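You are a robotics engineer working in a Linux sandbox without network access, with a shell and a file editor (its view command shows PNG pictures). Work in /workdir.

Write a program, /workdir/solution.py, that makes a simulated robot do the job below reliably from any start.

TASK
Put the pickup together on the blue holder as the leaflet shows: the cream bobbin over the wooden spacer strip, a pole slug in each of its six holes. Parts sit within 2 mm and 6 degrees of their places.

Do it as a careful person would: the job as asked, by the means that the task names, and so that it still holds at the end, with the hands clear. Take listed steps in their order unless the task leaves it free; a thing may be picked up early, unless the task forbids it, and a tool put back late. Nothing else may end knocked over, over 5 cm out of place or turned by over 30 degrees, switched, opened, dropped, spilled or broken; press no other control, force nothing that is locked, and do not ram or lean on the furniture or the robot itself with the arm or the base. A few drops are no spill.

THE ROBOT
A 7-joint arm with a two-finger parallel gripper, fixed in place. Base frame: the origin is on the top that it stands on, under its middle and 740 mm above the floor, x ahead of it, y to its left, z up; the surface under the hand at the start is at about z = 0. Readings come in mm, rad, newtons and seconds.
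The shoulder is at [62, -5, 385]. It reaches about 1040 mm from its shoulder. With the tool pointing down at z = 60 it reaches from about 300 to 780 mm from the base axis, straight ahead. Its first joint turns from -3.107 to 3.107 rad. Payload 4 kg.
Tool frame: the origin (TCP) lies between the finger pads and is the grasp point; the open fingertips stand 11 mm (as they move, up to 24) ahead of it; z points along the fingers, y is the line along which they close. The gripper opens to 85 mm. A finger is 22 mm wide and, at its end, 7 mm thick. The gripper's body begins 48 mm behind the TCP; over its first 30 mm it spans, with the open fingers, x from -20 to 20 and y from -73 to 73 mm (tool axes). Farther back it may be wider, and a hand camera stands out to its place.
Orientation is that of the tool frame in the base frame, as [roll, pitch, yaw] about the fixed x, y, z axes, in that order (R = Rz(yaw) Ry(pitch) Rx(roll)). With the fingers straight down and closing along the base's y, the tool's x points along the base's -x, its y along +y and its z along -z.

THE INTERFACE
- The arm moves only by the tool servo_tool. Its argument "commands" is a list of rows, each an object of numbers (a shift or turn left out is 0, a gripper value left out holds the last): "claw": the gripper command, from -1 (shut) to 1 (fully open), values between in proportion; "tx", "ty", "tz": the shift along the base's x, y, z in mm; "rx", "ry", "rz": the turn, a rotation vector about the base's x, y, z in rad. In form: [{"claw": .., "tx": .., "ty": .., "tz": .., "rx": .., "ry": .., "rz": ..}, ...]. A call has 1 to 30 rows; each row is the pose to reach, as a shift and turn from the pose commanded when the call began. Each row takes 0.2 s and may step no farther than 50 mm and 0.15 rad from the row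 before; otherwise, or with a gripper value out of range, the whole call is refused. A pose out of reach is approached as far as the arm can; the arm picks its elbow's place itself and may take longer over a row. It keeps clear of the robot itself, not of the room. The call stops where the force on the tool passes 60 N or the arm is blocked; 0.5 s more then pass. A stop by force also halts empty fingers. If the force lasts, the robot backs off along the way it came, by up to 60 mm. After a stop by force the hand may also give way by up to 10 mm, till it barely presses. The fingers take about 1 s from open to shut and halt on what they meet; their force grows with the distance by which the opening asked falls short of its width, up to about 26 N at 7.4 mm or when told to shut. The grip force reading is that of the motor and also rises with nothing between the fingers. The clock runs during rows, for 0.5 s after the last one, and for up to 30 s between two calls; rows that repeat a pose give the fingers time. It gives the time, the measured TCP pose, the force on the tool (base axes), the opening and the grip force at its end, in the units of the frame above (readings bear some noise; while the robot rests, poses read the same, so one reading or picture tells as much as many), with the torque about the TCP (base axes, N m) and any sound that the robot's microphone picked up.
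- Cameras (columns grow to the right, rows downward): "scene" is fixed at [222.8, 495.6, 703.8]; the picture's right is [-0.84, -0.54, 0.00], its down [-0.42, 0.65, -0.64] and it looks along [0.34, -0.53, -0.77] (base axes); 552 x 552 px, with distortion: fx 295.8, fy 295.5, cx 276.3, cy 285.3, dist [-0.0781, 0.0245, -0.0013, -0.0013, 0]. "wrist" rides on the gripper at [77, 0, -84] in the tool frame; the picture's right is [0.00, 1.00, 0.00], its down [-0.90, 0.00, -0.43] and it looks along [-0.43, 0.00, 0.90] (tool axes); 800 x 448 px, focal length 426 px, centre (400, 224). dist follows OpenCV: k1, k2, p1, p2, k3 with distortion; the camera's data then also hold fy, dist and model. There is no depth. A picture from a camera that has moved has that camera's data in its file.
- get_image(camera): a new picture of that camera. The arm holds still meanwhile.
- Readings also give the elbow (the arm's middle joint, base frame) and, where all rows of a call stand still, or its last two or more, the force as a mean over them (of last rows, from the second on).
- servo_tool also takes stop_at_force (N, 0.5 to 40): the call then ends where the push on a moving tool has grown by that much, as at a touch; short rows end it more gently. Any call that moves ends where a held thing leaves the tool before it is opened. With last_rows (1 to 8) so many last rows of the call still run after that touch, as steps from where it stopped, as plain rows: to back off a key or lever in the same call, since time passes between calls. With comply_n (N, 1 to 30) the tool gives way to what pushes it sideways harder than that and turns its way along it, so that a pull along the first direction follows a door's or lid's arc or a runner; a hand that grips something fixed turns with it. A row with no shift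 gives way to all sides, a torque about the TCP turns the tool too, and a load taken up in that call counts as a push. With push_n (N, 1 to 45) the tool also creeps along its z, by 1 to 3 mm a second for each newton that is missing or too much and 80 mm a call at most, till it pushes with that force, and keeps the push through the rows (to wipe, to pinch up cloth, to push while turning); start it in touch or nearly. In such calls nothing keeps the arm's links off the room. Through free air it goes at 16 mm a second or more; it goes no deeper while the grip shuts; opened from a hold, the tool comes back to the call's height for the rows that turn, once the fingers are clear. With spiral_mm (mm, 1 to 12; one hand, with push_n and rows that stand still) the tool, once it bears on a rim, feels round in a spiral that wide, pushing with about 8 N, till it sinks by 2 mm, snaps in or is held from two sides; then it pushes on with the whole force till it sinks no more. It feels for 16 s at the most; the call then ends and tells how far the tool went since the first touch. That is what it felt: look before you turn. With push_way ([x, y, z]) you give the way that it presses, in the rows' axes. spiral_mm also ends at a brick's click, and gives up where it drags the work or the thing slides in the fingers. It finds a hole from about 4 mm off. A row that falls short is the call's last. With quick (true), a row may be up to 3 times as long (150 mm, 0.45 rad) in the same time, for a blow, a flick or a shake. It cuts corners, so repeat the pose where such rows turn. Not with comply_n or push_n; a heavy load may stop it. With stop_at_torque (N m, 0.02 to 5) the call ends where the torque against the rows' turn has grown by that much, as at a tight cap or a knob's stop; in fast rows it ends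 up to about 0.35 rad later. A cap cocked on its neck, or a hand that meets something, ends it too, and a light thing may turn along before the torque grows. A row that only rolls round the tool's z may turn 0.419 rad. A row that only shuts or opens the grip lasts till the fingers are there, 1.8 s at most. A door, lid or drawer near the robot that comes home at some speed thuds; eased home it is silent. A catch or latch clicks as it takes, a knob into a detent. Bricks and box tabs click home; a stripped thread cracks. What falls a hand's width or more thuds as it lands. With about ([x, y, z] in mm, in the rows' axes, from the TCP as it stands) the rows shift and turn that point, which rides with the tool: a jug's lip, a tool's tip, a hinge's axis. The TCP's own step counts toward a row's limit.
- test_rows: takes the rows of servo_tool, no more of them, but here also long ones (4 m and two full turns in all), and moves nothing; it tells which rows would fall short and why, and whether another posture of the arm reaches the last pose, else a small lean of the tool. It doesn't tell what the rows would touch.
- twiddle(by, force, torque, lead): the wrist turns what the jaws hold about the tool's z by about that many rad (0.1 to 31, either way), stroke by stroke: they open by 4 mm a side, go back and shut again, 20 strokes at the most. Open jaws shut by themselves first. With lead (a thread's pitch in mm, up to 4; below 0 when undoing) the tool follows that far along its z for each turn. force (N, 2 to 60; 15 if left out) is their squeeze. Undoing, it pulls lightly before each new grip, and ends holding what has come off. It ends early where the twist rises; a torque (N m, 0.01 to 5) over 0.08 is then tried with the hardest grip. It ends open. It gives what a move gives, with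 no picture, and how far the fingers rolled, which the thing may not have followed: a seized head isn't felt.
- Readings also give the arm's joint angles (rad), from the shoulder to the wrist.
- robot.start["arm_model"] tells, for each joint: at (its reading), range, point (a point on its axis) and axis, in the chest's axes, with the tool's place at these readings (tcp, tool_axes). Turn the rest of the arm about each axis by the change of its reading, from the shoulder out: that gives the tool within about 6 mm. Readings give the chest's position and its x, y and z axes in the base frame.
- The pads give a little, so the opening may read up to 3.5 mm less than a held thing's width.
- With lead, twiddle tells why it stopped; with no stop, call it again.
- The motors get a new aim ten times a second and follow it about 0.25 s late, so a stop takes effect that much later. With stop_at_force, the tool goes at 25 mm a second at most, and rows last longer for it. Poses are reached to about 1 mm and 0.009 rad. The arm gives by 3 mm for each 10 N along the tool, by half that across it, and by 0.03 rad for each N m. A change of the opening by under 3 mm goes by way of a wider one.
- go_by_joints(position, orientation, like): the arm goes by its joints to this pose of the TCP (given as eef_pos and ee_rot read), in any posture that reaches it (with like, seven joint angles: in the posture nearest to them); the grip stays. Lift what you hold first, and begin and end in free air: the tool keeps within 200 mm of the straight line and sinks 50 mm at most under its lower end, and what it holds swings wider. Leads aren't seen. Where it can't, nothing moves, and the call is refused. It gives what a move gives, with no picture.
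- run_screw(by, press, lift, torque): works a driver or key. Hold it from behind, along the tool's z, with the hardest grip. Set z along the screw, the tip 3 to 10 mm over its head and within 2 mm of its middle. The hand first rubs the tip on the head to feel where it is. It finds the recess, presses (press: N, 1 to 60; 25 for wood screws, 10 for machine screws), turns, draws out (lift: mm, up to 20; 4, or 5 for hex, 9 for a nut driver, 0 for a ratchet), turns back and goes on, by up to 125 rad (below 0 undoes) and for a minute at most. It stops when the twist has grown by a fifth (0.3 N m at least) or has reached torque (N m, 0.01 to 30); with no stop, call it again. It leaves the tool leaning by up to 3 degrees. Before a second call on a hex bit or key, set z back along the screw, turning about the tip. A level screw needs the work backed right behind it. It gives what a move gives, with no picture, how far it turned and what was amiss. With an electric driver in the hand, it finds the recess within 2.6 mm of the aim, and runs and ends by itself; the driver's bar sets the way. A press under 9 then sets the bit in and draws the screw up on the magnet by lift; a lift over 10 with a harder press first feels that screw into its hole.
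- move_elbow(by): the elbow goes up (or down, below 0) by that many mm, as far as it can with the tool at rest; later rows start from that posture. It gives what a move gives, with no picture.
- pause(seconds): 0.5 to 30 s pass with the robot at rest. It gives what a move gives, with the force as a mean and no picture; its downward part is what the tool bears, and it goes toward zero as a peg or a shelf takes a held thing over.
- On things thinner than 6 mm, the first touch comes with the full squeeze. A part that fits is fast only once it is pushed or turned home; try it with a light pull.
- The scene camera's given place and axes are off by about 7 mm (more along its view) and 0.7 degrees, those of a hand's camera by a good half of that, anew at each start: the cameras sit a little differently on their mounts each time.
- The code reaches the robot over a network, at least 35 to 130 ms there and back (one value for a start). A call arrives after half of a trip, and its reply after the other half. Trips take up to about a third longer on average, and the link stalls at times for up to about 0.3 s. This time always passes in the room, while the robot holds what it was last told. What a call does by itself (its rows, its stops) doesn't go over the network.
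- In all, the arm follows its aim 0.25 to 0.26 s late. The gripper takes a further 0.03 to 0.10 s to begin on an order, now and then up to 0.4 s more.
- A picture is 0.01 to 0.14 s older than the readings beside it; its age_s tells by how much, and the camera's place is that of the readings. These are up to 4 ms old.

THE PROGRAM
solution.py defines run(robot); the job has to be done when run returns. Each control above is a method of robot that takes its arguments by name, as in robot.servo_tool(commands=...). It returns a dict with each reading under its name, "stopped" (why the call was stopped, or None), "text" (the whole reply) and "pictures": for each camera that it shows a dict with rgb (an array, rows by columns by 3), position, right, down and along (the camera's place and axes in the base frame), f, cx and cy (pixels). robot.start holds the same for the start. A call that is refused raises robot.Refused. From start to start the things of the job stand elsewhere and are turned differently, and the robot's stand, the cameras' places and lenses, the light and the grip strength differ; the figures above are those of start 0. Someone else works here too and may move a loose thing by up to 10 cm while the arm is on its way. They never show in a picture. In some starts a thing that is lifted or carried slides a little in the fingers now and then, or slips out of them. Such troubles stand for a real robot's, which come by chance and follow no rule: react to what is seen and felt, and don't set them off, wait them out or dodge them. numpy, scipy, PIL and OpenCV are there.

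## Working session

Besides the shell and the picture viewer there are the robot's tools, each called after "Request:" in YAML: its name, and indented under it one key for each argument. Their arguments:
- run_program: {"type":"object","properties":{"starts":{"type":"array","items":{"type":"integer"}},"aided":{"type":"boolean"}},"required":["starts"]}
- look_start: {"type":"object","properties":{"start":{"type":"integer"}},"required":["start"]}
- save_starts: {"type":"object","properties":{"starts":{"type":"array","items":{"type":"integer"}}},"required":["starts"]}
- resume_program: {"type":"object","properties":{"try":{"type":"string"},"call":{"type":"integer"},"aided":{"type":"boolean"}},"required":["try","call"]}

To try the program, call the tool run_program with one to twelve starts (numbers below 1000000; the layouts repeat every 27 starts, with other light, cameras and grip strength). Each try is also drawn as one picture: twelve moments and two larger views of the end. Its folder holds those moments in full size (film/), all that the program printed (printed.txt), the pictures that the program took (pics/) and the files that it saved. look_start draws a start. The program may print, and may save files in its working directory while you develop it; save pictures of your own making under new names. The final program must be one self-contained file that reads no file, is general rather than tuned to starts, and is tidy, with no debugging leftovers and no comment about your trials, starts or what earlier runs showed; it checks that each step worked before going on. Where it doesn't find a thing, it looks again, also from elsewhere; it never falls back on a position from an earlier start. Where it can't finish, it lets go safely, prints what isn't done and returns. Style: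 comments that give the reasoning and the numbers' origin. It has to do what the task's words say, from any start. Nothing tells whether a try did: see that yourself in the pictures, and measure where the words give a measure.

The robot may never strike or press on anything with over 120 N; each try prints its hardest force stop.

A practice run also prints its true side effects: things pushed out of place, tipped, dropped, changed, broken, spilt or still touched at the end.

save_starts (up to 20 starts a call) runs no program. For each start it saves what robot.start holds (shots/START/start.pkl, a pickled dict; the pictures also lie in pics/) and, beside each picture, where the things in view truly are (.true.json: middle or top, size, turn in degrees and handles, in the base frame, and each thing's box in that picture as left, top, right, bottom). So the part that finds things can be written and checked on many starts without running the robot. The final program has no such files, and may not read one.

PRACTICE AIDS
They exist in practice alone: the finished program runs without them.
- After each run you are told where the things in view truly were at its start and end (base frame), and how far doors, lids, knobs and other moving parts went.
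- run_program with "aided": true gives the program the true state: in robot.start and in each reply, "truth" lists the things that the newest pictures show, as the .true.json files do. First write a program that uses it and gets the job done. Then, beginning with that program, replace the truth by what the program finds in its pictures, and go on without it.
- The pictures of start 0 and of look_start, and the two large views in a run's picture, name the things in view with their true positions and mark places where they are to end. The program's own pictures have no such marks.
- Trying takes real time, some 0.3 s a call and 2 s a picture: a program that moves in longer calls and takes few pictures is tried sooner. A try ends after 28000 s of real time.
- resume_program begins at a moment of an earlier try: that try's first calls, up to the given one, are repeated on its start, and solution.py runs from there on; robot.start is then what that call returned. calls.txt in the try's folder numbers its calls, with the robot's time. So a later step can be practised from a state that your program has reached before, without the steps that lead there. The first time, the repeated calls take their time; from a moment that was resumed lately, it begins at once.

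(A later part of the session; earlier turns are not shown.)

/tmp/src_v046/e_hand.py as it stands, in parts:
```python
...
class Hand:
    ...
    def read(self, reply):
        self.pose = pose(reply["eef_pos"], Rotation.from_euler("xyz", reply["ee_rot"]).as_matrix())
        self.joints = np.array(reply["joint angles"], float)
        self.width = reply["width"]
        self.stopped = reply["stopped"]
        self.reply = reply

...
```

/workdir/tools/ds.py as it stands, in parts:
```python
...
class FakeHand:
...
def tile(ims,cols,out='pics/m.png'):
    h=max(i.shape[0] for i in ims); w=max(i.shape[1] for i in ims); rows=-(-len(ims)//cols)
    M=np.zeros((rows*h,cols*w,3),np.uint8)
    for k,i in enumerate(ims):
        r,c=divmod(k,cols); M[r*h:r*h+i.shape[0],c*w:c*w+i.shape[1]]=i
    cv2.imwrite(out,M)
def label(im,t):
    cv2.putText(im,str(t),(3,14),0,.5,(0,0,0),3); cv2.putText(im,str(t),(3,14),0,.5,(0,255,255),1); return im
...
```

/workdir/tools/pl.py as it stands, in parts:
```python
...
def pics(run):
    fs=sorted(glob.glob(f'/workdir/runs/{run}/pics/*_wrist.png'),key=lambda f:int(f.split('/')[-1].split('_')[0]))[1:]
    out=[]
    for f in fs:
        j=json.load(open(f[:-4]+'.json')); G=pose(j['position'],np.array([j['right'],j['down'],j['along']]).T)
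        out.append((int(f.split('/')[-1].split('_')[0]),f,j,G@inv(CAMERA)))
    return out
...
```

View /workdir/pics/m.png

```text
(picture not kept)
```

```bash
cd /workdir && cat src/f_parts.py src/j_search.py
```

```text
# ---------------------------------------------------------------------------------------------
# The parts. All sizes were measured with the hand camera, by fitting these models to close
# pictures from several sides. Each part's origin is the middle of its underside, x its long way.
# ---------------------------------------------------------------------------------------------

BOARD_TOP = 8.7
HOLDER_TOP = 16.0
PIN_X, PIN_Y = 31.0, 9.6                  # the baseplate's four brass pins
PLATE_TOP = 10.0
HOLE_XS = 10.0 * (np.arange(6) - 2.5)     # a bobbin's poles
SLUG_RADIUS, SLUG_LENGTH = 2.4, 14.0


def holder_shape():
    # Its edges are bevelled, so that they show 0.3 mm inside the 112 x 60 mm block.
    shape = Shape(3.0).box((-55.7, 55.7), (-29.7, 29.7), (0, HOLDER_TOP), foot=0.5)
    for s in (1, -1):
        shape.peg(s * 41, 0, 1.9, (HOLDER_TOP, HOLDER_TOP + 5))
    return shape


def board_shape():
    """What is fixed round the holder, in its frame: board, brown rack and four wooden rests."""
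    shape = Shape(6.0).box((-210, 210), (-90, 90), (-BOARD_TOP, 0), 0.3, 0)
    shape.box((85, 195), (-73, 3), (0, 4))
    for x in (-163, -117):
        for y in (64, 22):
            shape.box((x - 3, x + 3), (y - 11, y + 11), (0, 8), 0.3, 0)
    return shape


def baseplate_shape():
    """The dark keeper bar lies on its -y side."""
    shape = Shape().box((-35.1, 35.1), (-18.9, 18.9), (PLATE_TOP - 1.5, PLATE_TOP))
    shape.box((-34.9, 34.9), (-12.7, -6.6), (PLATE_TOP, PLATE_TOP + 3.9))
    for s in (1, -1):
        shape.box((s * 35, s * 47.4), (-6.9, 6.9), (0, 1.9))
        shape.box((s * 33.5, s * 35), (-6.9, 6.9), (0, PLATE_TOP - 1.5), 0, 0)
        shape.ring(s * 41, 0, 1.9, 2.6)
        shape.box((s * 29, s * 32.5), (-4.9, 4.9), (PLATE_TOP, PLATE_TOP + 3), 0.6, 0.2)
        shape.peg(s * PIN_X, PIN_Y, 1.3, (PLATE_TOP, 21))
        shape.peg(s * PIN_X, -PIN_Y, 1.3, (PLATE_TOP + 3.9, 21))
    return shape


def spacer_shape():
    shape = Shape().box((-35, 35), (-3.1, 3.1), (0, 4))
    for s in (1, -1):
        shape.ring(s * PIN_X, 0, 4, 1.87).ring(s * PIN_X, 0, 0, 1.87, -1)
    return shape


def magnet_shape():
    """Its ends count threefold: a strip of shadow has the same long edges, but no such ends."""
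    shape = Shape().box((-27.95, 27.95), (-6, 6), (0, 3.9))
    shape.edges[np.abs(shape.edges[:, 0]) > 27.9, 12] = 3
    return shape


def bobbin_shape(screws):
    shape = Shape().stadium(26.65, 9.25, (11, 12)).stadium(26.65, 9.25, (0, 1), 0.5, 0.5)
    shape.stadium(26.65, 8.6, (1, 11), 0, 0, wall=1)
    for z, face in ((12, 1), (0, -1)):
        for x in (PIN_X, -PIN_X):
            shape.ring(x, 0, z, 1.75, face, 0.4 if screws else 1)
        for x in HOLE_XS:
            if not screws:
                shape.ring(x, 0, z, 2.6, face)
            elif face > 0:
                shape.ring(x, 0, 13.4, 2.6).peg(x, 0, 2.4, (12, 13.3), wall=0)
    return shape


def slug_shape():
    shape = Shape(1.2).peg(0, 0, SLUG_RADIUS, (0.3, SLUG_LENGTH - 0.4))
    shape.ring(0, 0, SLUG_LENGTH - 0.3, 2.3, 1, height=SLUG_LENGTH)
    return shape.ring(0, 0, 0.3, 2.3, -1, height=SLUG_LENGTH)


class Kind:
    """What there is to know about a sort of part.

    tints: ranges of the colours it shows, as they differ from the wood's (see tints()).
    turns: the turns after which it is the same part. entry: how high over its seat it first can
    catch on something. drop: from how high it may be let go, being guided the rest of the way.
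    least: the likeness (see likeness()) that close pictures give it, and not its look-alikes.
    """

    def __init__(self, name, shape, size, tints, turns, entry, drop, least):
        self.name, self.shape, self.size, self.tints = name, shape, np.array(size), tints
        self.turns = [pose(self.middle - R @ self.middle, R) for R in turns]
        self.entry, self.drop, self.least = entry, drop, least

    @property
    def middle(self):
        return self.size[2] / 2 * UP


GREY = ((-0.3, -0.05), (-0.5, -0.09), (-1.2, 1))
PALE = ((-0.3, -0.01), (-0.5, -0.15), (-0.6, 1))        # a small grey spot, blurred with wood
DARK = ((-0.3, -0.03), (-0.5, -0.2), (-3, -0.5))
SLATE = ((-0.21, -0.06), (-0.38, -0.2), (-3, -0.1))     # even in glare, the holder is bluer
SHEEN = ((-0.21, 0.05), (-0.38, -0.01), (-3, -0.62))    # a dark face that mirrors the wood
MIRROR = ((-0.1, 0.01), (-0.1, 0.05), (-1, -0.6))       # leaning sheet metal shows the wood, darker
CREAM = ((-0.3, -0.06), (-0.5, -0.07), (0, 1))          # bright light bleaches it to white
BURNT = ((-0.1, 0), (-0.5, -0.18), (0, 1))              # white, in light that bleaches the wood too
DULL = ((-0.1, -0.04), (-0.1, 0.02), (-0.5, 0))         # cream that faces away from the lamp
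RED_WOOD = ((0.3, 0.52), (-0.08, 0.15), (-1.1, -0.2))
GREEN = ((-0.75, -0.45), (-0.1, 0.1), (-3, 1))
COPPER = ((0.3, 1.2), (0.1, 1), (-2, 0.2))
END_FOR_END = [np.eye(3), rot_z(np.pi)]
ANY_WAY = END_FOR_END + [rot_x(np.pi), rot_y(np.pi)]

HOLDER, BOARD = holder_shape(), board_shape()
BASEPLATE = Kind("baseplate", baseplate_shape(), (76, 38, 10), [GREY, MIRROR, BURNT], [np.eye(3)],
                 6, 3, 0.26)
SPACER = Kind("spacer strip", spacer_shape(), (70, 6.2, 4), [RED_WOOD], ANY_WAY, 12, 6, 0.33)
MAGNET = Kind("magnet", magnet_shape(), (56, 12, 3.9), [SLATE, SHEEN], ANY_WAY, 4, 4.4, 0.42)
BLACK = Kind("black bobbin", bobbin_shape(True), (70, 18.5, 12), [DARK, COPPER], END_FOR_END,
             8, 4, 0.28)
WHITE = Kind("cream bobbin", bobbin_shape(False), (70, 18.5, 12), [CREAM, DULL, BURNT, COPPER],
             ANY_WAY, 12, 6.5, 0.33)
SLUG = Kind("pole slug", slug_shape(), (4.8, 4.8, SLUG_LENGTH), [GREY, PALE],
            [np.eye(3), rot_x(np.pi)], 12, 8.5, 0.21)
HOLDER_KIND = Kind("holder", HOLDER, (112, 60, HOLDER_TOP), [], END_FOR_END, 0, 0, 0)


# ---------------------------------------------------------------------------------------------
# Finding parts: their colour tells where to try, their edges in several pictures decide.
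# ---------------------------------------------------------------------------------------------

class Part:
    def __init__(self, kind, T, score):
        self.kind, self.pose, self.score = kind, T, score
        self.placed = False    # let go over its seat
        self.seated = False    # and seen to be in it
        self.home = T          # once it is seated: where it would be if nothing had any play
        self.troubles = 0      # tries since it was last in the fingers
        self.drawn = 0 * UP    # the shift by which it was last drawn along

    @property
    def middle(self):
        return apply(self.pose, self.kind.middle)

    @property
    def lies(self):
        """Whether it is a slug that has fallen over."""
        return self.kind is SLUG and abs(self.pose[2, 2]) < 0.7

    @property
    def tilt(self):
        """How far it is from the right way up."""
        return min(lean(self.pose @ turn) for turn in self.kind.turns)

    @property
    def solid(self):
        return self.kind.shape, self.pose


def suits(colours, tinted):
    """For each tint, from 0 to 1, how well it suits one of the colours."""
    return np.max([np.prod([within(tinted[..., k], *ranges[k], soft)
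                            for k, soft in enumerate((0.03, 0.04, 0.15))], 0)
                   for ranges in colours], 0)


def coloured(terrain, kind, view):
    return suits(kind.tints, terrain.tinted(view)) * terrain.over_bench(view)


def tints_at(terrain, view, points, others):
    """The picture's tints at points, less the wood's; nan where they aren't to be seen."""
    flat = points.reshape(-1, 3)
    pixels, shown = view.shows(flat)
    for shape, place in others:
        shown[shown] = ~shape.hides(apply(inv(place), flat[shown]), apply(inv(place), view.eye))
    tinted = terrain.beside_wood(sample(view.image, pixels))
    # The floor is grey too; it counts as wood.
    tinted *= terrain.over_bench(view, *pixels.T)[:, None]
    return np.where(shown[:, None], tinted, np.nan).reshape(points.shape)


def mean_seen(votes, least, otherwise=0.0):
    """The mean of the votes that aren't nan, made up to at least so many with another value."""
    count = np.isfinite(votes).sum()
    return (np.nansum(votes) + otherwise * max(least - count, 0)) / max(count, least)


def best_views(views, kind, T, count):
    """The views that show a part at T whole and near, from as many sides as may be."""
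    middle, points, chosen = apply(T, kind.middle), apply(T, kind.shape.skin[::9]), []
    merits = {view: view.shows(points)[1].mean() ** 2 / np.linalg.norm(view.eye - middle)
              for view in views}
    while len(chosen) < count and max(merits.values(), default=0) > 0:
        chosen.append(max(merits, key=merits.get))
        del merits[chosen[-1]]
        for view in merits:
            apart = np.linalg.norm(unit(view.eye - middle) - unit(chosen[-1].eye - middle))
            merits[view] *= min(1, 0.5 + apart)
    return chosen


def peaks(score, count, apart, least):
    """Row and column of the highest peaks that are so many cells apart."""
    score = score.copy()
    for _ in range(count):
        row, column = np.unravel_index(score.argmax(), score.shape)
        if score[row, column] < least:
            return
        yield row, column
        cv2.circle(score, (int(column), int(row)), apart, -1, -1)


def open_cells(terrain, parts, grow):
    """The cells of the bench that no known loose part covers."""
    free = terrain.on_bench.copy()
    for part in parts:
        if not part.seated:
            free &= ~terrain.outline(apply(part.pose, part.kind.shape.skin), grow)[::2, ::2]
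    return free


def likely_poses(terrain, kind, views, parts):
    """Level poses in which a patch of the kind's colour has the kind's size, the best first."""
    length, width, height = kind.size
    # A long part rests on the highest ground under it.
    points = terrain.grid.copy()
    points[..., 2] = ndimage.maximum_filter(points[..., 2], 12) + height
    votes, seen = gather(views, lambda view: coloured(terrain, kind, view), points)
    votes = votes / np.maximum(seen, 1.5) * open_cells(terrain, parts, 1)
    y, x = np.mgrid[-50:51:2, -50:51:2]
    yaws, scores = np.arange(72) * np.pi / 36, []
    # The second half turn is for the part on its side.
    for yaw in yaws:
        beyond = np.maximum(np.abs(x * np.cos(yaw) + y * np.sin(yaw)) - length / 2,
                            np.abs(y * np.cos(yaw) - x * np.sin(yaw))
                            - (width if yaw < 3.14 else height) / 2)
        inside, around = np.clip(0.5 - beyond / 2, 0, 1), (beyond > 2) & (beyond < 7)
        scores.append(cv2.filter2D(votes, -1, inside / inside.sum() - around / around.sum())
                      * (1 if yaw < 3.14 else 0.7))
    # The easel's foot is too wide for any part, but its print has many patches of their colours.
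    wide = cv2.morphologyEx(terrain.clutter[::2, ::2], cv2.MORPH_OPEN, np.ones((31, 31))) > 0
    for row, column in peaks(np.max(scores, 0) * ~wide, 8, 14, 0.08):
        yaw = yaws[np.argmax([score[row, column] for score in scores])]
        yield pose(points[row, column] - height * UP, rot_z(heading(terrain.holder) + yaw))


def attitudes(terrain, kind, T):
    """Poses about a level one: as it is, then leaning on something, on its side or upside down."""
    middle = apply(T, kind.middle)
    for roll, pitch in ((0, 0), (0, 0.15), (0, -0.15), (0.45, 0), (-0.45, 0), (0.9, 0), (-0.9, 0),
                        (1.57, 0), (-1.57, 0), (3.14, 0)):
        for yaw in (0, np.pi) if len(kind.turns) == 1 else (0,):
            R = T[:3, :3] @ rot_z(yaw) @ rot_y(pitch) @ rot_x(roll)
            start = pose(middle - R @ kind.middle, R)
            # By an edge, it isn't known yet whether the part lies on the upper or lower level.
            points = apply(start, kind.shape.skin)
            ground = terrain.read(terrain.ground, points)
            low, high = ground.min() - points[:, 2].min(), (ground - points[:, 2]).max()
            for rise in (low, high) if high - low > 3 else (high,):
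                yield shifted(start, rise * UP)


def likeness(terrain, kind, T, views, others):
    """From 0 to 1, how well edges and colours bear out that a part of the kind is at T."""
    def colour(shares, along=0):
        points = apply(T, kind.middle + kind.size * np.array(shares) + [along, 0, 0])
        return np.array([suits(kind.tints, tints_at(terrain, view, points, others))
                         for view in views])

    inner = colour([(x, y, z) for x in np.linspace(-0.4, 0.4, 11) for y in (-0.3, 0.3)
                    for z in (0, 0.4)])
    edges = (match(kind.shape, T, views, others, 1.5 * kind.size[0])
             * within(sunk(kind.shape, T, others), -np.inf, 2.5, 3))
    if kind is MAGNET and abs(T[2, 2]) > 0.9 and terrain.on_pickup(T[:3, 3]):
        # The empty slot has much the same edges, but mirrors the light from one side at least.
        return np.sqrt(edges) * min((mean_seen(votes, 1, 1) for votes in inner), default=0)
    # A longer thing or a shadow of the same colour goes on beyond the ends.
    beyond = kind.shape.skin[:, 0].max() + 7
    ends = [mean_seen(colour([(0, y, 0.4) for y in (-0.2, 0, 0.2)], s * beyond), 3, 0.5)
            for s in (1, -1)]
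    return edges * min(1, 0.2 + mean_seen(inner, 44)) * (1 - 0.4 * max(ends))


def sunk(shape, T, others):
    """How deep a pose reaches into the bench, or into the others, of which the board is first."""
    skin = apply(T, shape.skin[::5])
    return max(others[0][1][2, 3] - BOARD_TOP - skin[:, 2].min(),
               *(-np.percentile(other.distance(apply(inv(place), skin)), 5)
                 for other, place in others))


def merit(shape, T, views, others):
    """The match, less for a pose in the bench, board or holder, which are known to 0.7 mm.

    The outline of a bar that leans on an edge fits a flatter pose inside that edge just as well.
    """
    return match(shape, T, views, others) - 0.15 * max(sunk(shape, T, others[:2]) - 0.7, 0)


def best_fit(shape, starts, views, reaches, others, spread=None, judge=match):
    """Fits from each start; gives (score, pose) of each, the best first."""
    poses = [fit(shape, start, views, reaches, others, spread=spread) for start in starts]
    return sorted(((judge(shape, T, views, others), T) for T in poses), key=lambda f: -f[0])


def polish(shape, T, views, others):
    """A fit can catch on a neighbouring edge; starts a little aside get it out of that."""
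    steps = np.diag([3, 2.5, 2.5, 0.2, 0.06, 0.06])
    score, T = best_fit(shape, [T], views, (4, 3, 2, 2, 1.5, 1.5), others, judge=merit)[0]
    for _ in range(3):
        starts = [nudge(T, sign * step) for step in steps for sign in (1, -1)]
        better, found = best_fit(shape, starts, views, (4, 3, 2, 1.5), others, judge=merit)[0]
        if better < score + 0.02:
            break
        score, T = best_fit(shape, [found], views, (1.5, 1.5), others, judge=merit)[0]
    return T


def fit_any_way(terrain, kind, T, views, others):
    """The best pose near T, however the part may lie. The right way up is the likeliest."""
    def rank(found):
        return found[0] - 0.08 * (Part(kind, found[1], 0).tilt > 1.2)

    shape, tries = kind.shape, []
    for start in attitudes(terrain, kind, T):
        start = fit(shape, start, views[:3], (9, 7, 5), others,
                    spread=[10, 10, 2, 0.005, 0.005, 0.5])
        tries += best_fit(shape, [start], views[:3], (5, 3, 2), others, judge=merit)
        score, best = max(tries, key=rank)
        if len(tries) >= 4 and score > 0.62 and lean(best) < 0.15:
            break
    starts = [found for _, found in sorted(tries, key=rank)[-4:]]
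    tries = sorted(best_fit(shape, starts, views, (4, 3, 2, 1.5), others, judge=merit), key=rank)
    if tries[-1][0] > 0.25:
        polished = [polish(shape, T, views[:4], others) for _, T in tries[-2:]]
        tries = [(merit(shape, T, views, others), T) for T in polished]
    return max(tries, key=rank)[1]


def find_part(terrain, kind, views, parts):
    """The best of the places where a long part may be, or None."""
    best = None
    for T in likely_poses(terrain, kind, views, parts):
        near = best_views(views, kind, T, 5)
        others = terrain.around(T, parts)
        T = fit_any_way(terrain, kind, T, near, others)
        part = Part(kind, T, likeness(terrain, kind, T, near, others))
        if part.score > (best.score if best else 0.3):
            best = part
        if part.score > 0.55:
            break
    return best


def slug_poses(foot):
    """A slug over a point of the ground: standing, and lying in any of eight directions."""
    lying = [rot_z(k * np.pi / 8) @ rot_y(np.pi / 2) for k in range(8)]
    return [pose(foot)], [pose(foot + SLUG_RADIUS * UP - R @ SLUG.middle, R) for R in lying]


def slug_likeness(terrain, T, views, others):
    """A slug's sides mirror the ground, but the top of a standing one is a grey spot, and along
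    a lying one runs a grey streak. Unlike other things' edges, these end on all four sides."""
    standing, middle = abs(T[2, 2]) > 0.7, apply(T, SLUG.middle)
    stations, lanes = np.meshgrid([-1, 0, 1], np.linspace(-1.6, 1.6, 5), indexing="ij")
    long, wide, end = (1, 0.5, 5) if standing else (5, 1, 10.5)
    zones = np.array([np.dstack([x + length * stations, y + wide * lanes]) for x, y, length in (
        (0, 0, long), (0, 6, long), (0, -6, long), (end, 0, 1), (-end, 0, 1))])
    votes = [np.zeros((7, 0))]
    for view in views:
        sight = unit(middle - view.eye)
        across = unit(np.cross(sight, T[:3, 0 if standing else 2]))
        if standing:
            points = middle + 7.2 * UP + zones @ [np.cross(across, sight), across]
            points[0, ..., 2] = middle[2] + 7.2
        else:
            points = middle - SLUG_RADIUS * sight + zones @ [T[:3, 2], across]
        # Known parts that show beside it don't count: the sides' points are put behind those.
        for shape, place in others[2:]:
            behind = view.eye + 1.3 * (points[1:] - view.eye)
            covered = shape.hides(apply(inv(place), behind.reshape(-1, 3)),
                                  apply(inv(place), view.eye)).reshape(4, 3, 5)
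            points[1:][covered] = behind[covered]
        tinted = tints_at(terrain, view, points, others)
        vote = np.fmax.reduce(suits(SLUG.tints, tinted), 2)
        if not standing:
            # Where there is no streak, most of it is a third darker than the wood on both sides.
            light = np.sort(tinted[..., 2])[..., 2]
            ground = np.fmin.reduce(light[1:3].mean(1))
            darker = within(light - ground, -1.5, -0.3, 0.2) * within(ground, -0.7, 1, 0.2)
            vote[[0, 3, 4]] = np.fmax(vote, 0.8 * darker)[[0, 3, 4]]
        votes.append(np.vstack([vote, np.fmax.reduce(suits([GREEN], tinted[1:3]), 2)]))
    spot, *sides, left, right = np.hstack(votes)
    # On the green mailer's rim there is a white tab of about a slug's length.
    tab = abs(mean_seen(left, 1) - mean_seen(right, 1)) * (not standing)
    # One side may have a grey neighbour.
    sides = np.sort([mean_seen(side, 3, 0.3) for side in sides]) @ [0, 0, 0.65, 0.35]
    # The ends and screws of bigger things look much alike, but have no free air round them.
    ring = middle + [rot_z(k * np.pi / 8) @ [9, 0, 0] for k in range(16)]
    taken = terrain.read(terrain.clutter, ring) > terrain.read(terrain.ground, ring) + 6
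    for shape, place in others:
        taken &= shape.distance(apply(inv(place), ring)) > 4
    # The baseplate's feet, the screw heads and the holder's bevel look like lying slugs too, but
    # most fits to them lie 2 to 4 mm too deep for a thing that rests there.
    trust = 1.0
    if terrain.on_holder(middle):
        trust = 0.7 * within(terrain.gap_under(SLUG.shape, T), -1, 1.5, 1)
    return (match(SLUG.shape, T, views, others, 60) * max(mean_seen(spot, 6) - sides, 0)
            * max(1 - 1.5 * taken.mean(), 0.5) * (1 - 0.55 * tab) * trust)


def fit_slug(terrain, starts, views, others):
    """A slug either stands or lies on something level; only the mailer's 2 mm aren't known."""
    standing = abs(starts[0][2, 2]) > 0.7
    spread = [5, 5, 1, 0.002, 0.002, 0.002] if standing else [1, 5, 5, 0.5, 0.002, 0.002]
    _, T = best_fit(SLUG.shape, starts, views, (5, 4, 3, 2), others, spread)[0]
    # The ends of a lying one are too short to draw the fit to them from afar.
    poses = [fit(SLUG.shape, T @ pose(along * UP), views, (3, 2, 1.5, 1.5), others,
                 spread=spread) for along in ((0,) if standing else (0, 3, -3, 6, -6))]
    return max((Part(SLUG, T, slug_likeness(terrain, T, views, others)) for T in poses),
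               key=lambda part: part.score)


def find_slugs(terrain, views, parts):
    """All that look like slugs, the likeliest first. Their sides mirror what is about, but the
    top of a standing one is grey, and so is a streak along the back of a lying one."""
    grey = {view: coloured(terrain, SLUG, view) for view in views}
    odd = {view: np.maximum(grey[view], 0.6 - terrain.bare(view)) * terrain.over_bench(view)
           for view in views}
    # The print on the boxes has grey spots too, and so have the guitar's metal parts.
    tall = terrain.clutter[::2, ::2] > terrain.grid[..., 2] + 6
    free = open_cells(terrain, parts, 2) * (1 - cv2.blur(tall.astype(np.float32), (11, 11)))
    # A slug gets onto the holder or the pickup only by a fall; what stands there is a pin or screw.
    low = ~terrain.on_holder(terrain.grid)
    found = []
    for lying, (images, height) in enumerate(((grey, SLUG_LENGTH), (odd, 1.6 * SLUG_RADIUS))):
        votes, seen = gather(views, images.get, terrain.grid + height * UP)
        votes = votes / np.maximum(seen, 2)
        spot = cv2.GaussianBlur(votes, (0, 0), 0.8) - cv2.blur(votes, (9, 9))
        for row, column in peaks(spot * free * (low | bool(lying)), 50, 3, 0.05):
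            starts = slug_poses(terrain.grid[row, column])[lying]
            near = best_views(views, SLUG, starts[0], 5)
            found.append(fit_slug(terrain, starts, near, terrain.around(starts[0], parts)))
    slugs, known = [], [part for part in parts if part.kind is SLUG]
    for part in sorted(found, key=lambda part: -part.score):
        if (part.score > 0.15 and all(np.linalg.norm(part.middle - s.middle) > 7 for s in slugs)
                and all(np.linalg.norm(part.middle - s.middle) > 4 for s in known)):
            slugs.append(part)
    return slugs


def bedded(terrain, shape, T, views, others):
    """A level pose set down on the ground, if it is near it.

    The shadow at a part's foot hides its lowest edges, so that it seems up to 1 mm too high.
    """
    gap = terrain.gap_under(shape, T)
    if abs(gap) > 1.6:
        return T
    upright = np.abs(T[2, :3]) > 0.7
    return fit(shape, shifted(T, -gap * UP), views, (2, 1.5, 1.5), others,
               spread=np.r_[np.where(upright, 0.01, 2), np.where(upright, 0.1, 1e-4)])


def screws_seen(T, views):
    """Whether the black bobbin's screw heads are on the face where its pose T has them.

    Both faces have the same outline, but the heads are over twice as bright as the flange.
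    """
    votes = 0
    for view in views:
        facing = unit(apply(inv(T), view.eye) - BLACK.middle)[2]
        z = 12.7 if facing > 0 else -0.7
        heads, flange = (view.shows(apply(T, [(x, y, z) for x in HOLE_XS for y in ys]))
                         for ys in ((-1.2, 1.2), (-6.5, 6.5)))
        if abs(facing) > 0.25 and min(heads[1].sum(), flange[1].sum()) > 5:
            heads, flange = (np.median(sample(view.image, pixels[shown])) + 0.03
                             for pixels, shown in (heads, flange))
            votes += facing * np.clip(np.log(heads / flange) - 0.25, -0.25, 0.5)
    return votes >= 0


def refit_part(terrain, part, views, others):
    """A long part as close pictures show it near where it was thought to be."""
    kind, shape = part.kind, part.kind.shape
    score, T = best_fit(shape, [part.pose], views, (6, 4, 3, 2, 1.5, 1.5), others, judge=merit)[0]
    if score < 0.62:
        T = polish(shape, T, views, others)
    if match(shape, T, views, others) < 0.45 or sunk(shape, T, others[:2]) > 1.2:
        R = rot_z(heading(part.pose))
        any_way = fit_any_way(terrain, kind, pose(part.middle - kind.middle, R), views, others)
        T = max(T, any_way, key=lambda found: merit(shape, found, views, others))
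    if kind is BASEPLATE:
        # Only the keeper bar tells its ends apart.
        turned = polish(shape, T @ pose(turn=rot_z(np.pi)), views, others)
        T = max(T, turned, key=lambda found: match(shape, found, views, others))
    if kind is BLACK and not screws_seen(T, views):
        T = fit(shape, T @ WHITE.turns[2], views, (4, 3, 2, 1.5, 1.5), others)
    # Shadows make a thin part seem to lean a little. Lying level is the likelier, if it fits.
    face = np.abs(T[2, :3]).argmax()
    R = swing(T[:3, face] * np.sign(T[2, face]), UP) @ T[:3, :3]
    spread = np.r_[5, 5, 5, np.where(np.arange(3) == face, 0.5, 1e-4)]
    score, level = best_fit(shape, [pose(apply(T, kind.middle) - R @ kind.middle, R)], views,
                            (3, 2, 1.5, 1.5), others, spread, merit)[0]
    found = Part(kind, T, likeness(terrain, kind, T, views, others))
    if score > merit(shape, T, views, others) - 0.05:
        found.pose = bedded(terrain, shape, level, views, others)
    return found


def refit_slug(terrain, part, views, others):
    """A slug as close pictures show it near where it was thought to be."""
    T = part.pose @ SLUG.turns[int(part.pose[2, 2] < -0.7)]
    if part.placed:
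        # In its hole it shows hardly more than its top. If it stuck halfway, its sides show.
        spread = [2, 2, 1, 0.002, 0.002, 0.002]
        score, high = best_fit(SLUG.shape, [pose(T[:3, 3] + rise * UP) for rise in (3, 6, 9, 12)],
                               views, (4, 3, 2, 1.5, 1.5), others, spread)[0]
        print(f"  stuck? {score:.2f}", (high - T)[:3, 3].round(1), filled(views, T))  # DEV
        if score > 0.5 and high[2, 3] > T[2, 3] + 2.5:
            return Part(SLUG, high, score)
        return Part(SLUG, T, float(filled(views, T)))
    if T[2, 2] > 0.7:
        gap = terrain.gap_under(SLUG.shape, T)
        starts = [pose(T[:3, 3] - drop * UP) for drop in ((gap,) if abs(gap) < 4 else (0, gap))]
    else:
        starts = [pose(part.middle - R @ SLUG.middle, R) for R in
                  [rot_z(np.arctan2(T[1, 2], T[0, 2]) + turn) @ rot_y(np.pi / 2)
                   for turn in (0, 0.3, -0.3)]]
    found = fit_slug(terrain, starts, views, others)
    found.pose = bedded(terrain, SLUG.shape, found.pose, views, others)
    return found


def filled(views, T):
    """Whether there is a slug in the cream bobbin's hole at T.

    An empty hole has at most 0.3 of the flange's brightness, a slug's top at least 0.5.
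    """
    top = apply(T, [(x, y, SLUG_LENGTH) for x in (-0.8, 0.8) for y in (-0.8, 0.8)])
    flange = apply(T, [(x, y, 12) for x in (-3, 0, 3) for y in (-6, 6)])
    ratios = [sample(view.image, view.project(top)[0]).mean()
              / np.median(sample(view.image, view.project(flange)[0]))
              for view in views if view.shows(top)[1].all()]
    return len(ratios) > 0 and np.median(ratios) > 0.42
```

```bash
cd /workdir && cat src/k_plan.py; cat > /tmp/a.py <<'E'
exec(open('/workdir/tools/pl.py').read())
P=pics('047_start1042'); h=FakeHand()
ims=[]
for p in P:
    if 70<=p[0]<=105:
        print(p[0],p[3][:3,3].round(1),'z',p[3][:3,2].round(2),'y',p[3][:3,1].round(2))
        if p[0]>=81: ims.append(label(cv2.resize(cv2.imread(p[1]),None,fx=.55,fy=.55),p[0]))
tile(ims[:9],3)
E
timeout 200 python3 /tmp/a.py
```

```text
# ---------------------------------------------------------------------------------------------
# Choosing a grasp that works both where a part lies and where it is to go.
# ---------------------------------------------------------------------------------------------

PAD = 11.0      # half a finger's width
RELEASE = 4.0   # by how much the fingers open to let go
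LEANS = np.radians([0, 8, -8, 16, -16, 25, -25, 35, -35, 45, -45, 52, -52, 58, -58])
# One finger's underside, as (x, out from the pad's face, back from the tip), and its weight as a
# share of a full hit. It is 7 mm thick at the end, 14 mm at 18 mm back and 20 mm at 36 mm back.
FINGER = np.array([(x, out, 0, 1 / 14) for x in np.linspace(-PAD, PAD, 7) for out in (0, 3.5, 7)]
                  + [(x, out, back, 1 / 14) for x in (-PAD, PAD) for out in (0, 7)
                     for back in (4, 9, 15, 24)]
                  + [(x, out, back, 1 / 20) for x in np.linspace(-PAD, PAD, 5)
                     for out, back in ((10, 9), (14, 18), (20, 36), (35, 48))])
# Points 4 mm under the spheres round the hand: a sphere's middle, and the way from there.
BELLY = np.array([np.r_[sphere[:3], (sphere[3] + 4) * slanted(k * np.pi / 3, 0.9 * (k < 6))]
                  for sphere in BODY[:8] for k in range(7)])


class Goal:
    """A pose to put a part in, from at most so high (mm), and what it costs to choose it."""

    def __init__(self, T, drop, cost=0.0, seat=False):
        self.pose, self.drop, self.cost, self.seat = T, drop, cost, seat


class Plan:
    """tool: where to grasp; held: the part in the tool's frame; lift: over the goal, to let go."""

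    def __init__(self, tool, held, width, opening, goal, lift, cost):
        self.tool, self.held, self.width, self.opening = tool, held, width, opening
        self.goal, self.lift, self.cost = goal, lift, cost


def closings(part):
    """Lines to close the fingers along: (the part's pose, the line, its angle to the faces)."""
    T = part.pose
    if part.kind is not SLUG:
        stances = [(T, axis) for axis in range(3)]
    elif abs(T[2, 2]) > 0.7:
        stances = [(T @ pose(turn=rot_z(k * np.pi / 12)), 1) for k in range(12)]
    else:
        across = unit(np.cross(UP, T[:3, 2]))
        T = pose(T[:3, 3], np.c_[np.cross(across, T[:3, 2]), across, T[:3, 2]])
        stances = [(T, 1), (T, 2)]
    # Near the end of the arm's reach, the tool has to lean away from the robot.
    outward = unit((part.middle - SHOULDER) * [1, 1, 0])
    far = not reachable(pose(part.middle + 25 * UP, POINT_DOWN), 25)
    for stance, axis in stances:
        normal = stance[:3, axis]
        level, slope = unit(normal * [1, 1, 0]), np.arcsin(min(abs(normal[2]), 1))
        lines = [normal] * bool(0.035 < slope < 0.8) + [level] * bool(slope < 0.9)
        if far and slope < 0.9 and abs(level @ outward) > 0.4 and len(stances) < 4:
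            lines += [unit(level + rise * np.sign(level @ outward) * UP) for rise in (0.13, 0.22)]
        for line in lines:
            yield stance, line, np.arccos(min(abs(line @ normal), 1))


def bites(points, shifts, least):
    """Ways to set the pads on a part's points, which are given in the tool's axes.

    Rows of: the TCP's place, the width, the depth, and a cost. The hold is the better the more
    points touch well inside both pads, and the farther the part could slide before it drops.
    """
    rows = []
    for shift in shifts:
        beside = points[np.abs(points[:, 0] - shift) < PAD + 1]
        # The fingers can't span the baseplate's feet, but may stop over them.
        floor = beside[np.abs(beside[:, 1]) > OPEN / 2 - 3, 2].min(initial=np.inf) - 1.2
        x, y, z = beside[beside[:, 2] < floor].T
        if len(x) < 4:
            continue
        sides = (y > y.max() - 0.3, y < y.min() + 0.3)
        depths = np.r_[least:7:0.5, 7:12]
        tips = max(z[side].min() for side in sides) + depths
        inside = np.minimum(tips[:, None] - z, PAD - np.abs(x - shift)).clip(0, 4)
        firms = np.min([inside[:, side].sum(1) for side in sides], 0).clip(0, 80)
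        width, middle = np.ptp(y), (y.max() + y.min()) / 2
        rows += [(shift, middle, tip - tip_ahead(width), width, depth,
                  2 / np.sqrt(firm) + 4 / (depth + 2) + 0.3 * (width > 45) + (shift / 25) ** 2)
                 for tip, depth, firm in zip(tips, depths, firms) if firm > 2 and tip < floor]
    return rows


def grasps(part):
    """Arrays over all grasps: tool poses, the part's poses, widths, skews and basic costs."""
    # The pads lose a flat side that they overlap by 2 mm, and hold it at 3 mm.
    shifts, slants, least, standing = np.arange(-24, 25, 4), LEANS, 3, False
    if part.kind is SLUG:
        standing = abs(part.pose[2, 2]) > 0.7
        shifts = np.array([-8.5, -6, 0, 6, 8.5]) if standing else np.arange(-14, 15)
        slants, least = (LEANS[:7], 3) if standing else (LEANS, 1.5)
    found = []
    for stance, line, skew in closings(part):
        points = apply(stance, part.kind.shape.skin) - part.middle
        down = unit(line[2] * line - UP)
        for slant in slants:
            ahead = rot(line * slant) @ down
            R = np.c_[np.cross(line, ahead), line, ahead]
            for *place, width, depth, cost in bites(points @ R, shifts, least):
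                # Pads that meet a standing slug only at its top can knock it over.
                cost += (1.2 * np.arccos(min(-ahead[2], 1)) + 2 * skew
                         + 0.4 * max(6 - depth, 0) * standing)
                if part.lies and abs(slant) > 0.4:
                    # The corners of leaning pads squirt it out if they pinch within 4 mm of an end.
                    corner = R @ np.add(place, [-PAD * np.sign(R[2, 0]), 0, tip_ahead(width)])
                    cost += 3 * max(abs(corner @ stance[:3, 2]) - (SLUG_LENGTH / 2 - 4), 0)
                for turn in (1, -1):
                    # A slug is best seen, and its hole too, on the camera's side of the pads.
                    hidden = 0.04 * abs(turn * place[0] + 6) * standing
                    found.append((pose(part.middle + R @ place, R * [turn, turn, 1]), stance,
                                  width, skew, cost + hidden))
    if not found:
        raise Setback("it offers the fingers no hold")
    return [np.array(column) for column in zip(*found)]


def hand_points(tools, widths, openings):
    """For each tool pose, the points of the fingers and of the underside of the hand's body."""
    tips = np.maximum(tip_ahead(widths), tip_ahead(openings))
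    x, out, back = FINGER[:, :3].T
    # The pads' faces sweep in to the part.
    half = np.where(out > 0, openings[:, None], widths[:, None] + 1) / 2
    x, y, z = np.broadcast_arrays(x, half + out, tips[:, None] - back)
    local = np.hstack([np.dstack([x, y, z]), np.dstack([x, -y, z]),
                       np.tile(BELLY[:, :3], (len(tools), 1, 1))])
    points = local @ tools[:, :3, :3].transpose(0, 2, 1) + tools[:, None, :3, 3]
    points[:, -len(BELLY):] += BELLY[:, 3:]
    return points


class Planner:
    """Weighs grasps of one part against the bench as it is now."""

    WEIGHTS = np.r_[FINGER[:, 3], FINGER[:, 3], np.full(len(BELLY), 0.5)]

    def __init__(self, bench, terrain, part, parts, failed):
        self.bench, self.terrain, self.part, self.failed = bench, terrain, part, failed
        fixed, loose = terrain.ground, terrain.clutter.copy()
        for known in parts:
            loose[terrain.outline(apply(known.pose, known.kind.shape.skin), 2.5)] = 0
        for other in parts:
            if other is not part and not other.seated:
                terrain.stamp(loose, *other.solid)
        self.fixed, self.loose = (cv2.dilate(h, np.ones((3, 3))) for h in (fixed, loose))
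        self.near = cv2.dilate(np.maximum(fixed, loose), np.ones((9, 9)))

    def depth(self, heights, points):
        return self.terrain.read(heights, points) - points[..., 2]

    def crowding(self, points):
        """The cost of setting the fingers on loose things, or within 4 mm of anything."""
        hit = (self.depth(self.loose, points) + 0.3).clip(0, 5) @ self.WEIGHTS
        return 1.5 * hit + 0.25 * self.depth(self.near, points).clip(0, 4) @ self.WEIGHTS

    def picks(self):
        """The grasps that get down to the part, the best first."""
        tools, stances, widths, skews, costs = grasps(self.part)
        for failed in self.failed:
            apart = np.linalg.norm(tools[:, :3, 3] - failed[:3, 3], axis=1)
            across = np.linalg.norm(np.cross(tools[:, :3, 1], failed[:3, 1]), axis=1)
            costs = costs + 1.5 * np.exp(-(apart / 8) ** 2 - (across / 0.3) ** 2)
        openings = np.minimum(widths[:, None] + [9, 6, 3.5], OPEN)
        totals = costs[:, None] + [0, 0.15, 0.6]
        for some in np.array_split(np.arange(len(tools)), len(tools) // 1000 + 1):
            for k in range(3):
                points = hand_points(tools[some], widths[some], openings[some, k])
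                gap = -self.depth(self.fixed, points).max(1)
                totals[some, k] += (self.crowding(points) + 0.5 * (1.4 - gap).clip(0)
                                    + 99 * (gap < 0.4))
        costs, openings = totals.min(1), np.choose(totals.argmin(1), openings.T)
        order = np.argsort(costs)[:(costs < 25).sum()]
        return [column[order] for column in (tools, stances, widths, openings, skews, costs)]

    def workable(self, T, width):
        above = shifted(T, 45 * UP)
        return (abs(spin_of(T)) < 2.8 and reachable(T, 6) and reachable(above, 3)
                and min(self.bench.room(P, width) for P in (T, above)) > 4)

    def plan(self, goals):
        """The cheapest way to get the part to one of the goals, or None."""
        picks, best = self.picks(), None
        # A part held by its corners turns in the fingers; the baseplate's thin edges don't.
        askew = 0.15 if self.part.kind is BASEPLATE else 0.06
        # The magnet falls the last 3 mm into a slot with 1 mm of play: the pads have to centre it.
        widest = 20 if self.part.kind is MAGNET else OPEN
        # From less than 25 degrees above, the camera takes an error of height for one of distance.
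        sight = unit([0, 0, 20] - CAMERA[:3, 3])
        for first in range(0, len(picks[0]), 300):
            tools, stances, widths, openings, skews, costs = (c[first:first + 300] for c in picks)
            able = np.array([self.workable(T, width) for T, width in zip(tools, openings)])
            helds = np.linalg.inv(tools) @ stances
            for goal in goals:
                bound = best.cost if best else np.inf
                ends = goal.pose @ np.linalg.inv(helds)
                exact = (skews < askew) & (widths < widest) & (ends[:, 2, :3] @ sight < -0.42)
                live = np.flatnonzero(able & (costs + goal.cost < bound) & (ends[:, 2, 2] < -0.5)
                                      & (exact | (not goal.seat)))
                if not len(live):
                    continue
                points = hand_points(ends[live], widths[live], widths[live] + RELEASE)
                lifts = (self.depth(self.fixed, points).max(1) + 0.6).clip(0)
                points[..., 2] += lifts[:, None]
                totals = (costs[live] + goal.cost + 0.06 * lifts + 99 * (lifts > goal.drop)
                          + (2.5 if goal.seat else 1) * np.arccos(-ends[live, 2, 2].clip(-1, 1))
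                          + 1.5 * (self.depth(self.loose, points).clip(0, 5) @ self.WEIGHTS))
                for k in np.argsort(totals)[:40]:
                    n = live[k]
                    total = totals[k] + sum(0.03 * spin_of(T) ** 2 for T in (tools[n], ends[n]))
                    if total < min(bound, 40) and self.workable(ends[n], widths[n]):
                        best = Plan(tools[n], helds[n], widths[n], openings[n], goal, lifts[k],
                                    total)
                        bound = total
            if best and best.cost < costs[-1]:
                break
        return best

    def way_out(self):
        """The level shift that takes the part clear of its neighbours, or into easier reach.

        It doesn't go back where the last one came from, nor near the bench's edge.
        """
        skin = apply(self.part.pose, self.part.kind.shape.skin)
        heights = np.maximum(self.fixed, self.loose)
        wide = cv2.blur(cv2.dilate(heights, np.ones((15, 15))), (15, 15))
        shifts = [rot_z(k * np.pi / 8) @ [18, 0, 0] for k in range(16)]
        return min(shifts, key=lambda shift: (
            self.depth(wide, skin + shift).clip(0, 6).mean()
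            + sum(3 * (self.depth(heights, skin + share * shift) - 1).clip(0, 4).mean()
                  for share in (0.3, 0.6, 1))
            + 0.05 * max(np.hypot(*(self.part.middle + shift - SHOULDER)[:2]) - 680, 0)
            + max(-unit(shift) @ self.part.drawn / 18, 0)
            + 9 * (apply(inv(self.terrain.holder), skin + shift)[:, 1].min() < FRONT_EDGE + 20)))

    def press(self, shift):
        """The tool's pose with the shut fingertips on the part's top, to go on by a shift."""
        skin = apply(self.part.pose, self.part.kind.shape.skin)
        top = skin[skin[:, 2] > skin[:, 2].max() - 0.8].mean(0)
        if self.part.tilt < 0.15:
            top[:2] = self.part.middle[:2]
        spots = [(x, y, tip_ahead(0)) for x in (0, 4, -4, 8, -8) for y in (0, 2.5, -2.5, 5, -5)]
        far = not reachable(pose(top + 25 * UP, POINT_DOWN), 25)
        tilt = 0.2 * far * np.cross(unit((top - SHOULDER) * [1, 1, 0]), UP)[:2]
        turns = [tool_turn(k * np.pi / 12, tilt) for k in range(24)]
        tools = np.array([pose(top - R @ spot, R) for spot in spots for R in turns])
        points = hand_points(tools, *np.zeros((2, len(tools))))
        costs = np.linalg.norm((tools[:, :3, 3] - top)[:, :2], axis=1) / 10
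        for moved in (points, points + shift / 2, points + shift):
            costs += self.crowding(moved) + 3 * (self.depth(self.fixed, moved).max(1) + 1).clip(0)
        return next((tools[k] for k in np.argsort(costs)
                     if costs[k] < 20 and self.workable(tools[k], 0)), None)

    def clear_spots(self, length, count):
        """Poses on the board round which so long a part and the fingers have room."""
        holder, spots = self.terrain.holder, []
        x, y = np.mgrid[-length / 2 - 12:length / 2 + 13:2, -34:35:2]
        patch = np.c_[x.ravel(), y.ravel(), 0 * x.ravel()]
        heights = np.maximum(self.fixed, self.loose)
        for x in range(-170, 171, 15):
            for y in range(-55, 66, 15):
                for yaw in np.arange(4) * np.pi / 4:
                    T = holder @ pose([x, y, 0], rot_z(yaw))
                    over = self.depth(heights, apply(T, patch))
                    # The part itself must lie on the board; the fingers may be beyond its edge.
                    if np.abs(over[(np.abs(patch[:, :2]) < [length / 2 + 8, 22]).all(1)]).max() < 2:
                        spots.append((100 * np.mean(over > 2) + np.hypot(x, y - 20) / 100, T))
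        chosen = []
        for _, T in sorted(spots, key=lambda spot: spot[0]):
            if len(chosen) < count and all(np.linalg.norm(offset(T, other) / [60, 60, 1, 1, 1, 0.7])
                                           > 1 for other in chosen):
                chosen.append(T)
        return chosen

    def rims(self):
        """Goals to stand a slug up: clear places just inside the board's back and right edges.

        A lying slug is taken at one corner of the leaning pads. Once it is upright, their other
        corner hangs lower than its foot, and needs the step down to the bench.
        """
        holder, heights = self.terrain.holder, np.maximum(self.fixed, self.loose)
        x, y = np.mgrid[-30:31:2, -30:31:2].reshape(2, -1)
        nearness = np.clip(1 - np.hypot(x, y) / 30, 0, 1) ** 2
        spots = [holder @ pose([*place, 0]) for place in
                 [(x, 84.5) for x in range(-90, 191, 10)] + [(204.5, y) for y in range(20, 71, 10)]]
        chosen = []
        for T in sorted(spots, key=lambda T: abs(offset(holder, T)[0] - 60) / 200 + nearness @ (
                self.depth(heights, apply(T, np.c_[x, y, 0 * x])) > 1)):
            if len(chosen) < 5 and all(np.linalg.norm(offset(T, other)) > 35 for other in chosen):
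                chosen.append(T)
        return [Goal(T @ pose(turn=rot_z(k * np.pi / 2)) @ turn, 0.3, 3)
                for T in chosen for k in range(4) for turn in SLUG.turns]

    def stand_up(self):
        """A plan for a lying slug: to a rim, or to lie where it can be stood up from."""
        rims, goals = self.rims(), []
        plan = self.plan(rims)
        # With nothing in the way, standing it up costs about 7.5.
        if plan and plan.cost < 10.5:
            return plan
        laid = pose(SLUG_RADIUS * UP, rot_y(np.pi / 2)) @ pose(-SLUG.middle)
        for T in self.clear_spots(SLUG_LENGTH, 8):
            later = copy(self)
            later.part = Part(SLUG, T @ laid, 1)
            next_plan = later.plan(rims)
            if next_plan:
                goals += [Goal(T @ laid @ pose(turn=rot_z(half)) @ turn, 0.8, next_plan.cost + 2)
                          for half in (0, np.pi) for turn in SLUG.turns]
        return self.plan(rims + goals)

    def stopovers(self):
        """Where to put the part down to take it anew, if it can't go straight to its seat."""
        kind = self.part.kind
        spots = self.clear_spots(kind.size.max(), 6)
        # A part that can't be righted at once falls flat when it is let go aslant, or comes to
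        # lie on its side if it was upside down.
        goals = []
        for roll, pitch, cost in ((0, 0, 3), (0.35, 0, 4.5), (0.75, 0, 6.5), (1.57, 0, 8),
                                  (0, 1.0, 9)):
            if roll + pitch > max(self.part.tilt - 0.4, 0):
                continue
            for sign in (1, -1) if roll + pitch else (1,):
                R = rot_x(sign * roll) @ rot_y(sign * pitch)
                rest = pose(-(kind.shape.skin @ R[2]).min() * UP, R)
                goals += [Goal(T @ pose(turn=rot_z(half)) @ rest @ turn,
                               0.3 if kind is SLUG else 6, cost)
                          for T in spots for half in (0, np.pi) for turn in kind.turns[::2]]
        return goals
72 [604.6 437.9  76.6] z [ 0.03  0.12 -0.99] y [-0.04  0.99  0.12]
74 [604.5 465.8  86. ] z [-0.09  0.08 -0.99] y [0.61 0.79 0.01]
76 [561.  500.7  71.3] z [-0. -0. -1.] y [ 0.82  0.57 -0.  ]
81 [566.  501.4  43.6] z [-0.  0. -1.] y [ 1.    0.01 -0.  ]
83 [564.  499.8  40.9] z [-0. -0. -1.] y [ 1.    0.01 -0.  ]
87 [563.6 500.7  21. ] z [-0. -0. -1.] y [ 1.    0.01 -0.  ]
97 [538.4 302.4  89.5] z [-0.09  0.08 -0.99] y [0.36 0.93 0.04]
99 [564.4 376.6 108.8] z [-0.11  0.04 -0.99] y [0.36 0.93 0.  ]
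101 [557.5 437.7  99.7] z [-0. -0. -1.] y [ 0.36  0.93 -0.  ]
103 [614.  364.1 148.1] z [-0.  0. -1.] y [0.36 0.93 0.  ]
```

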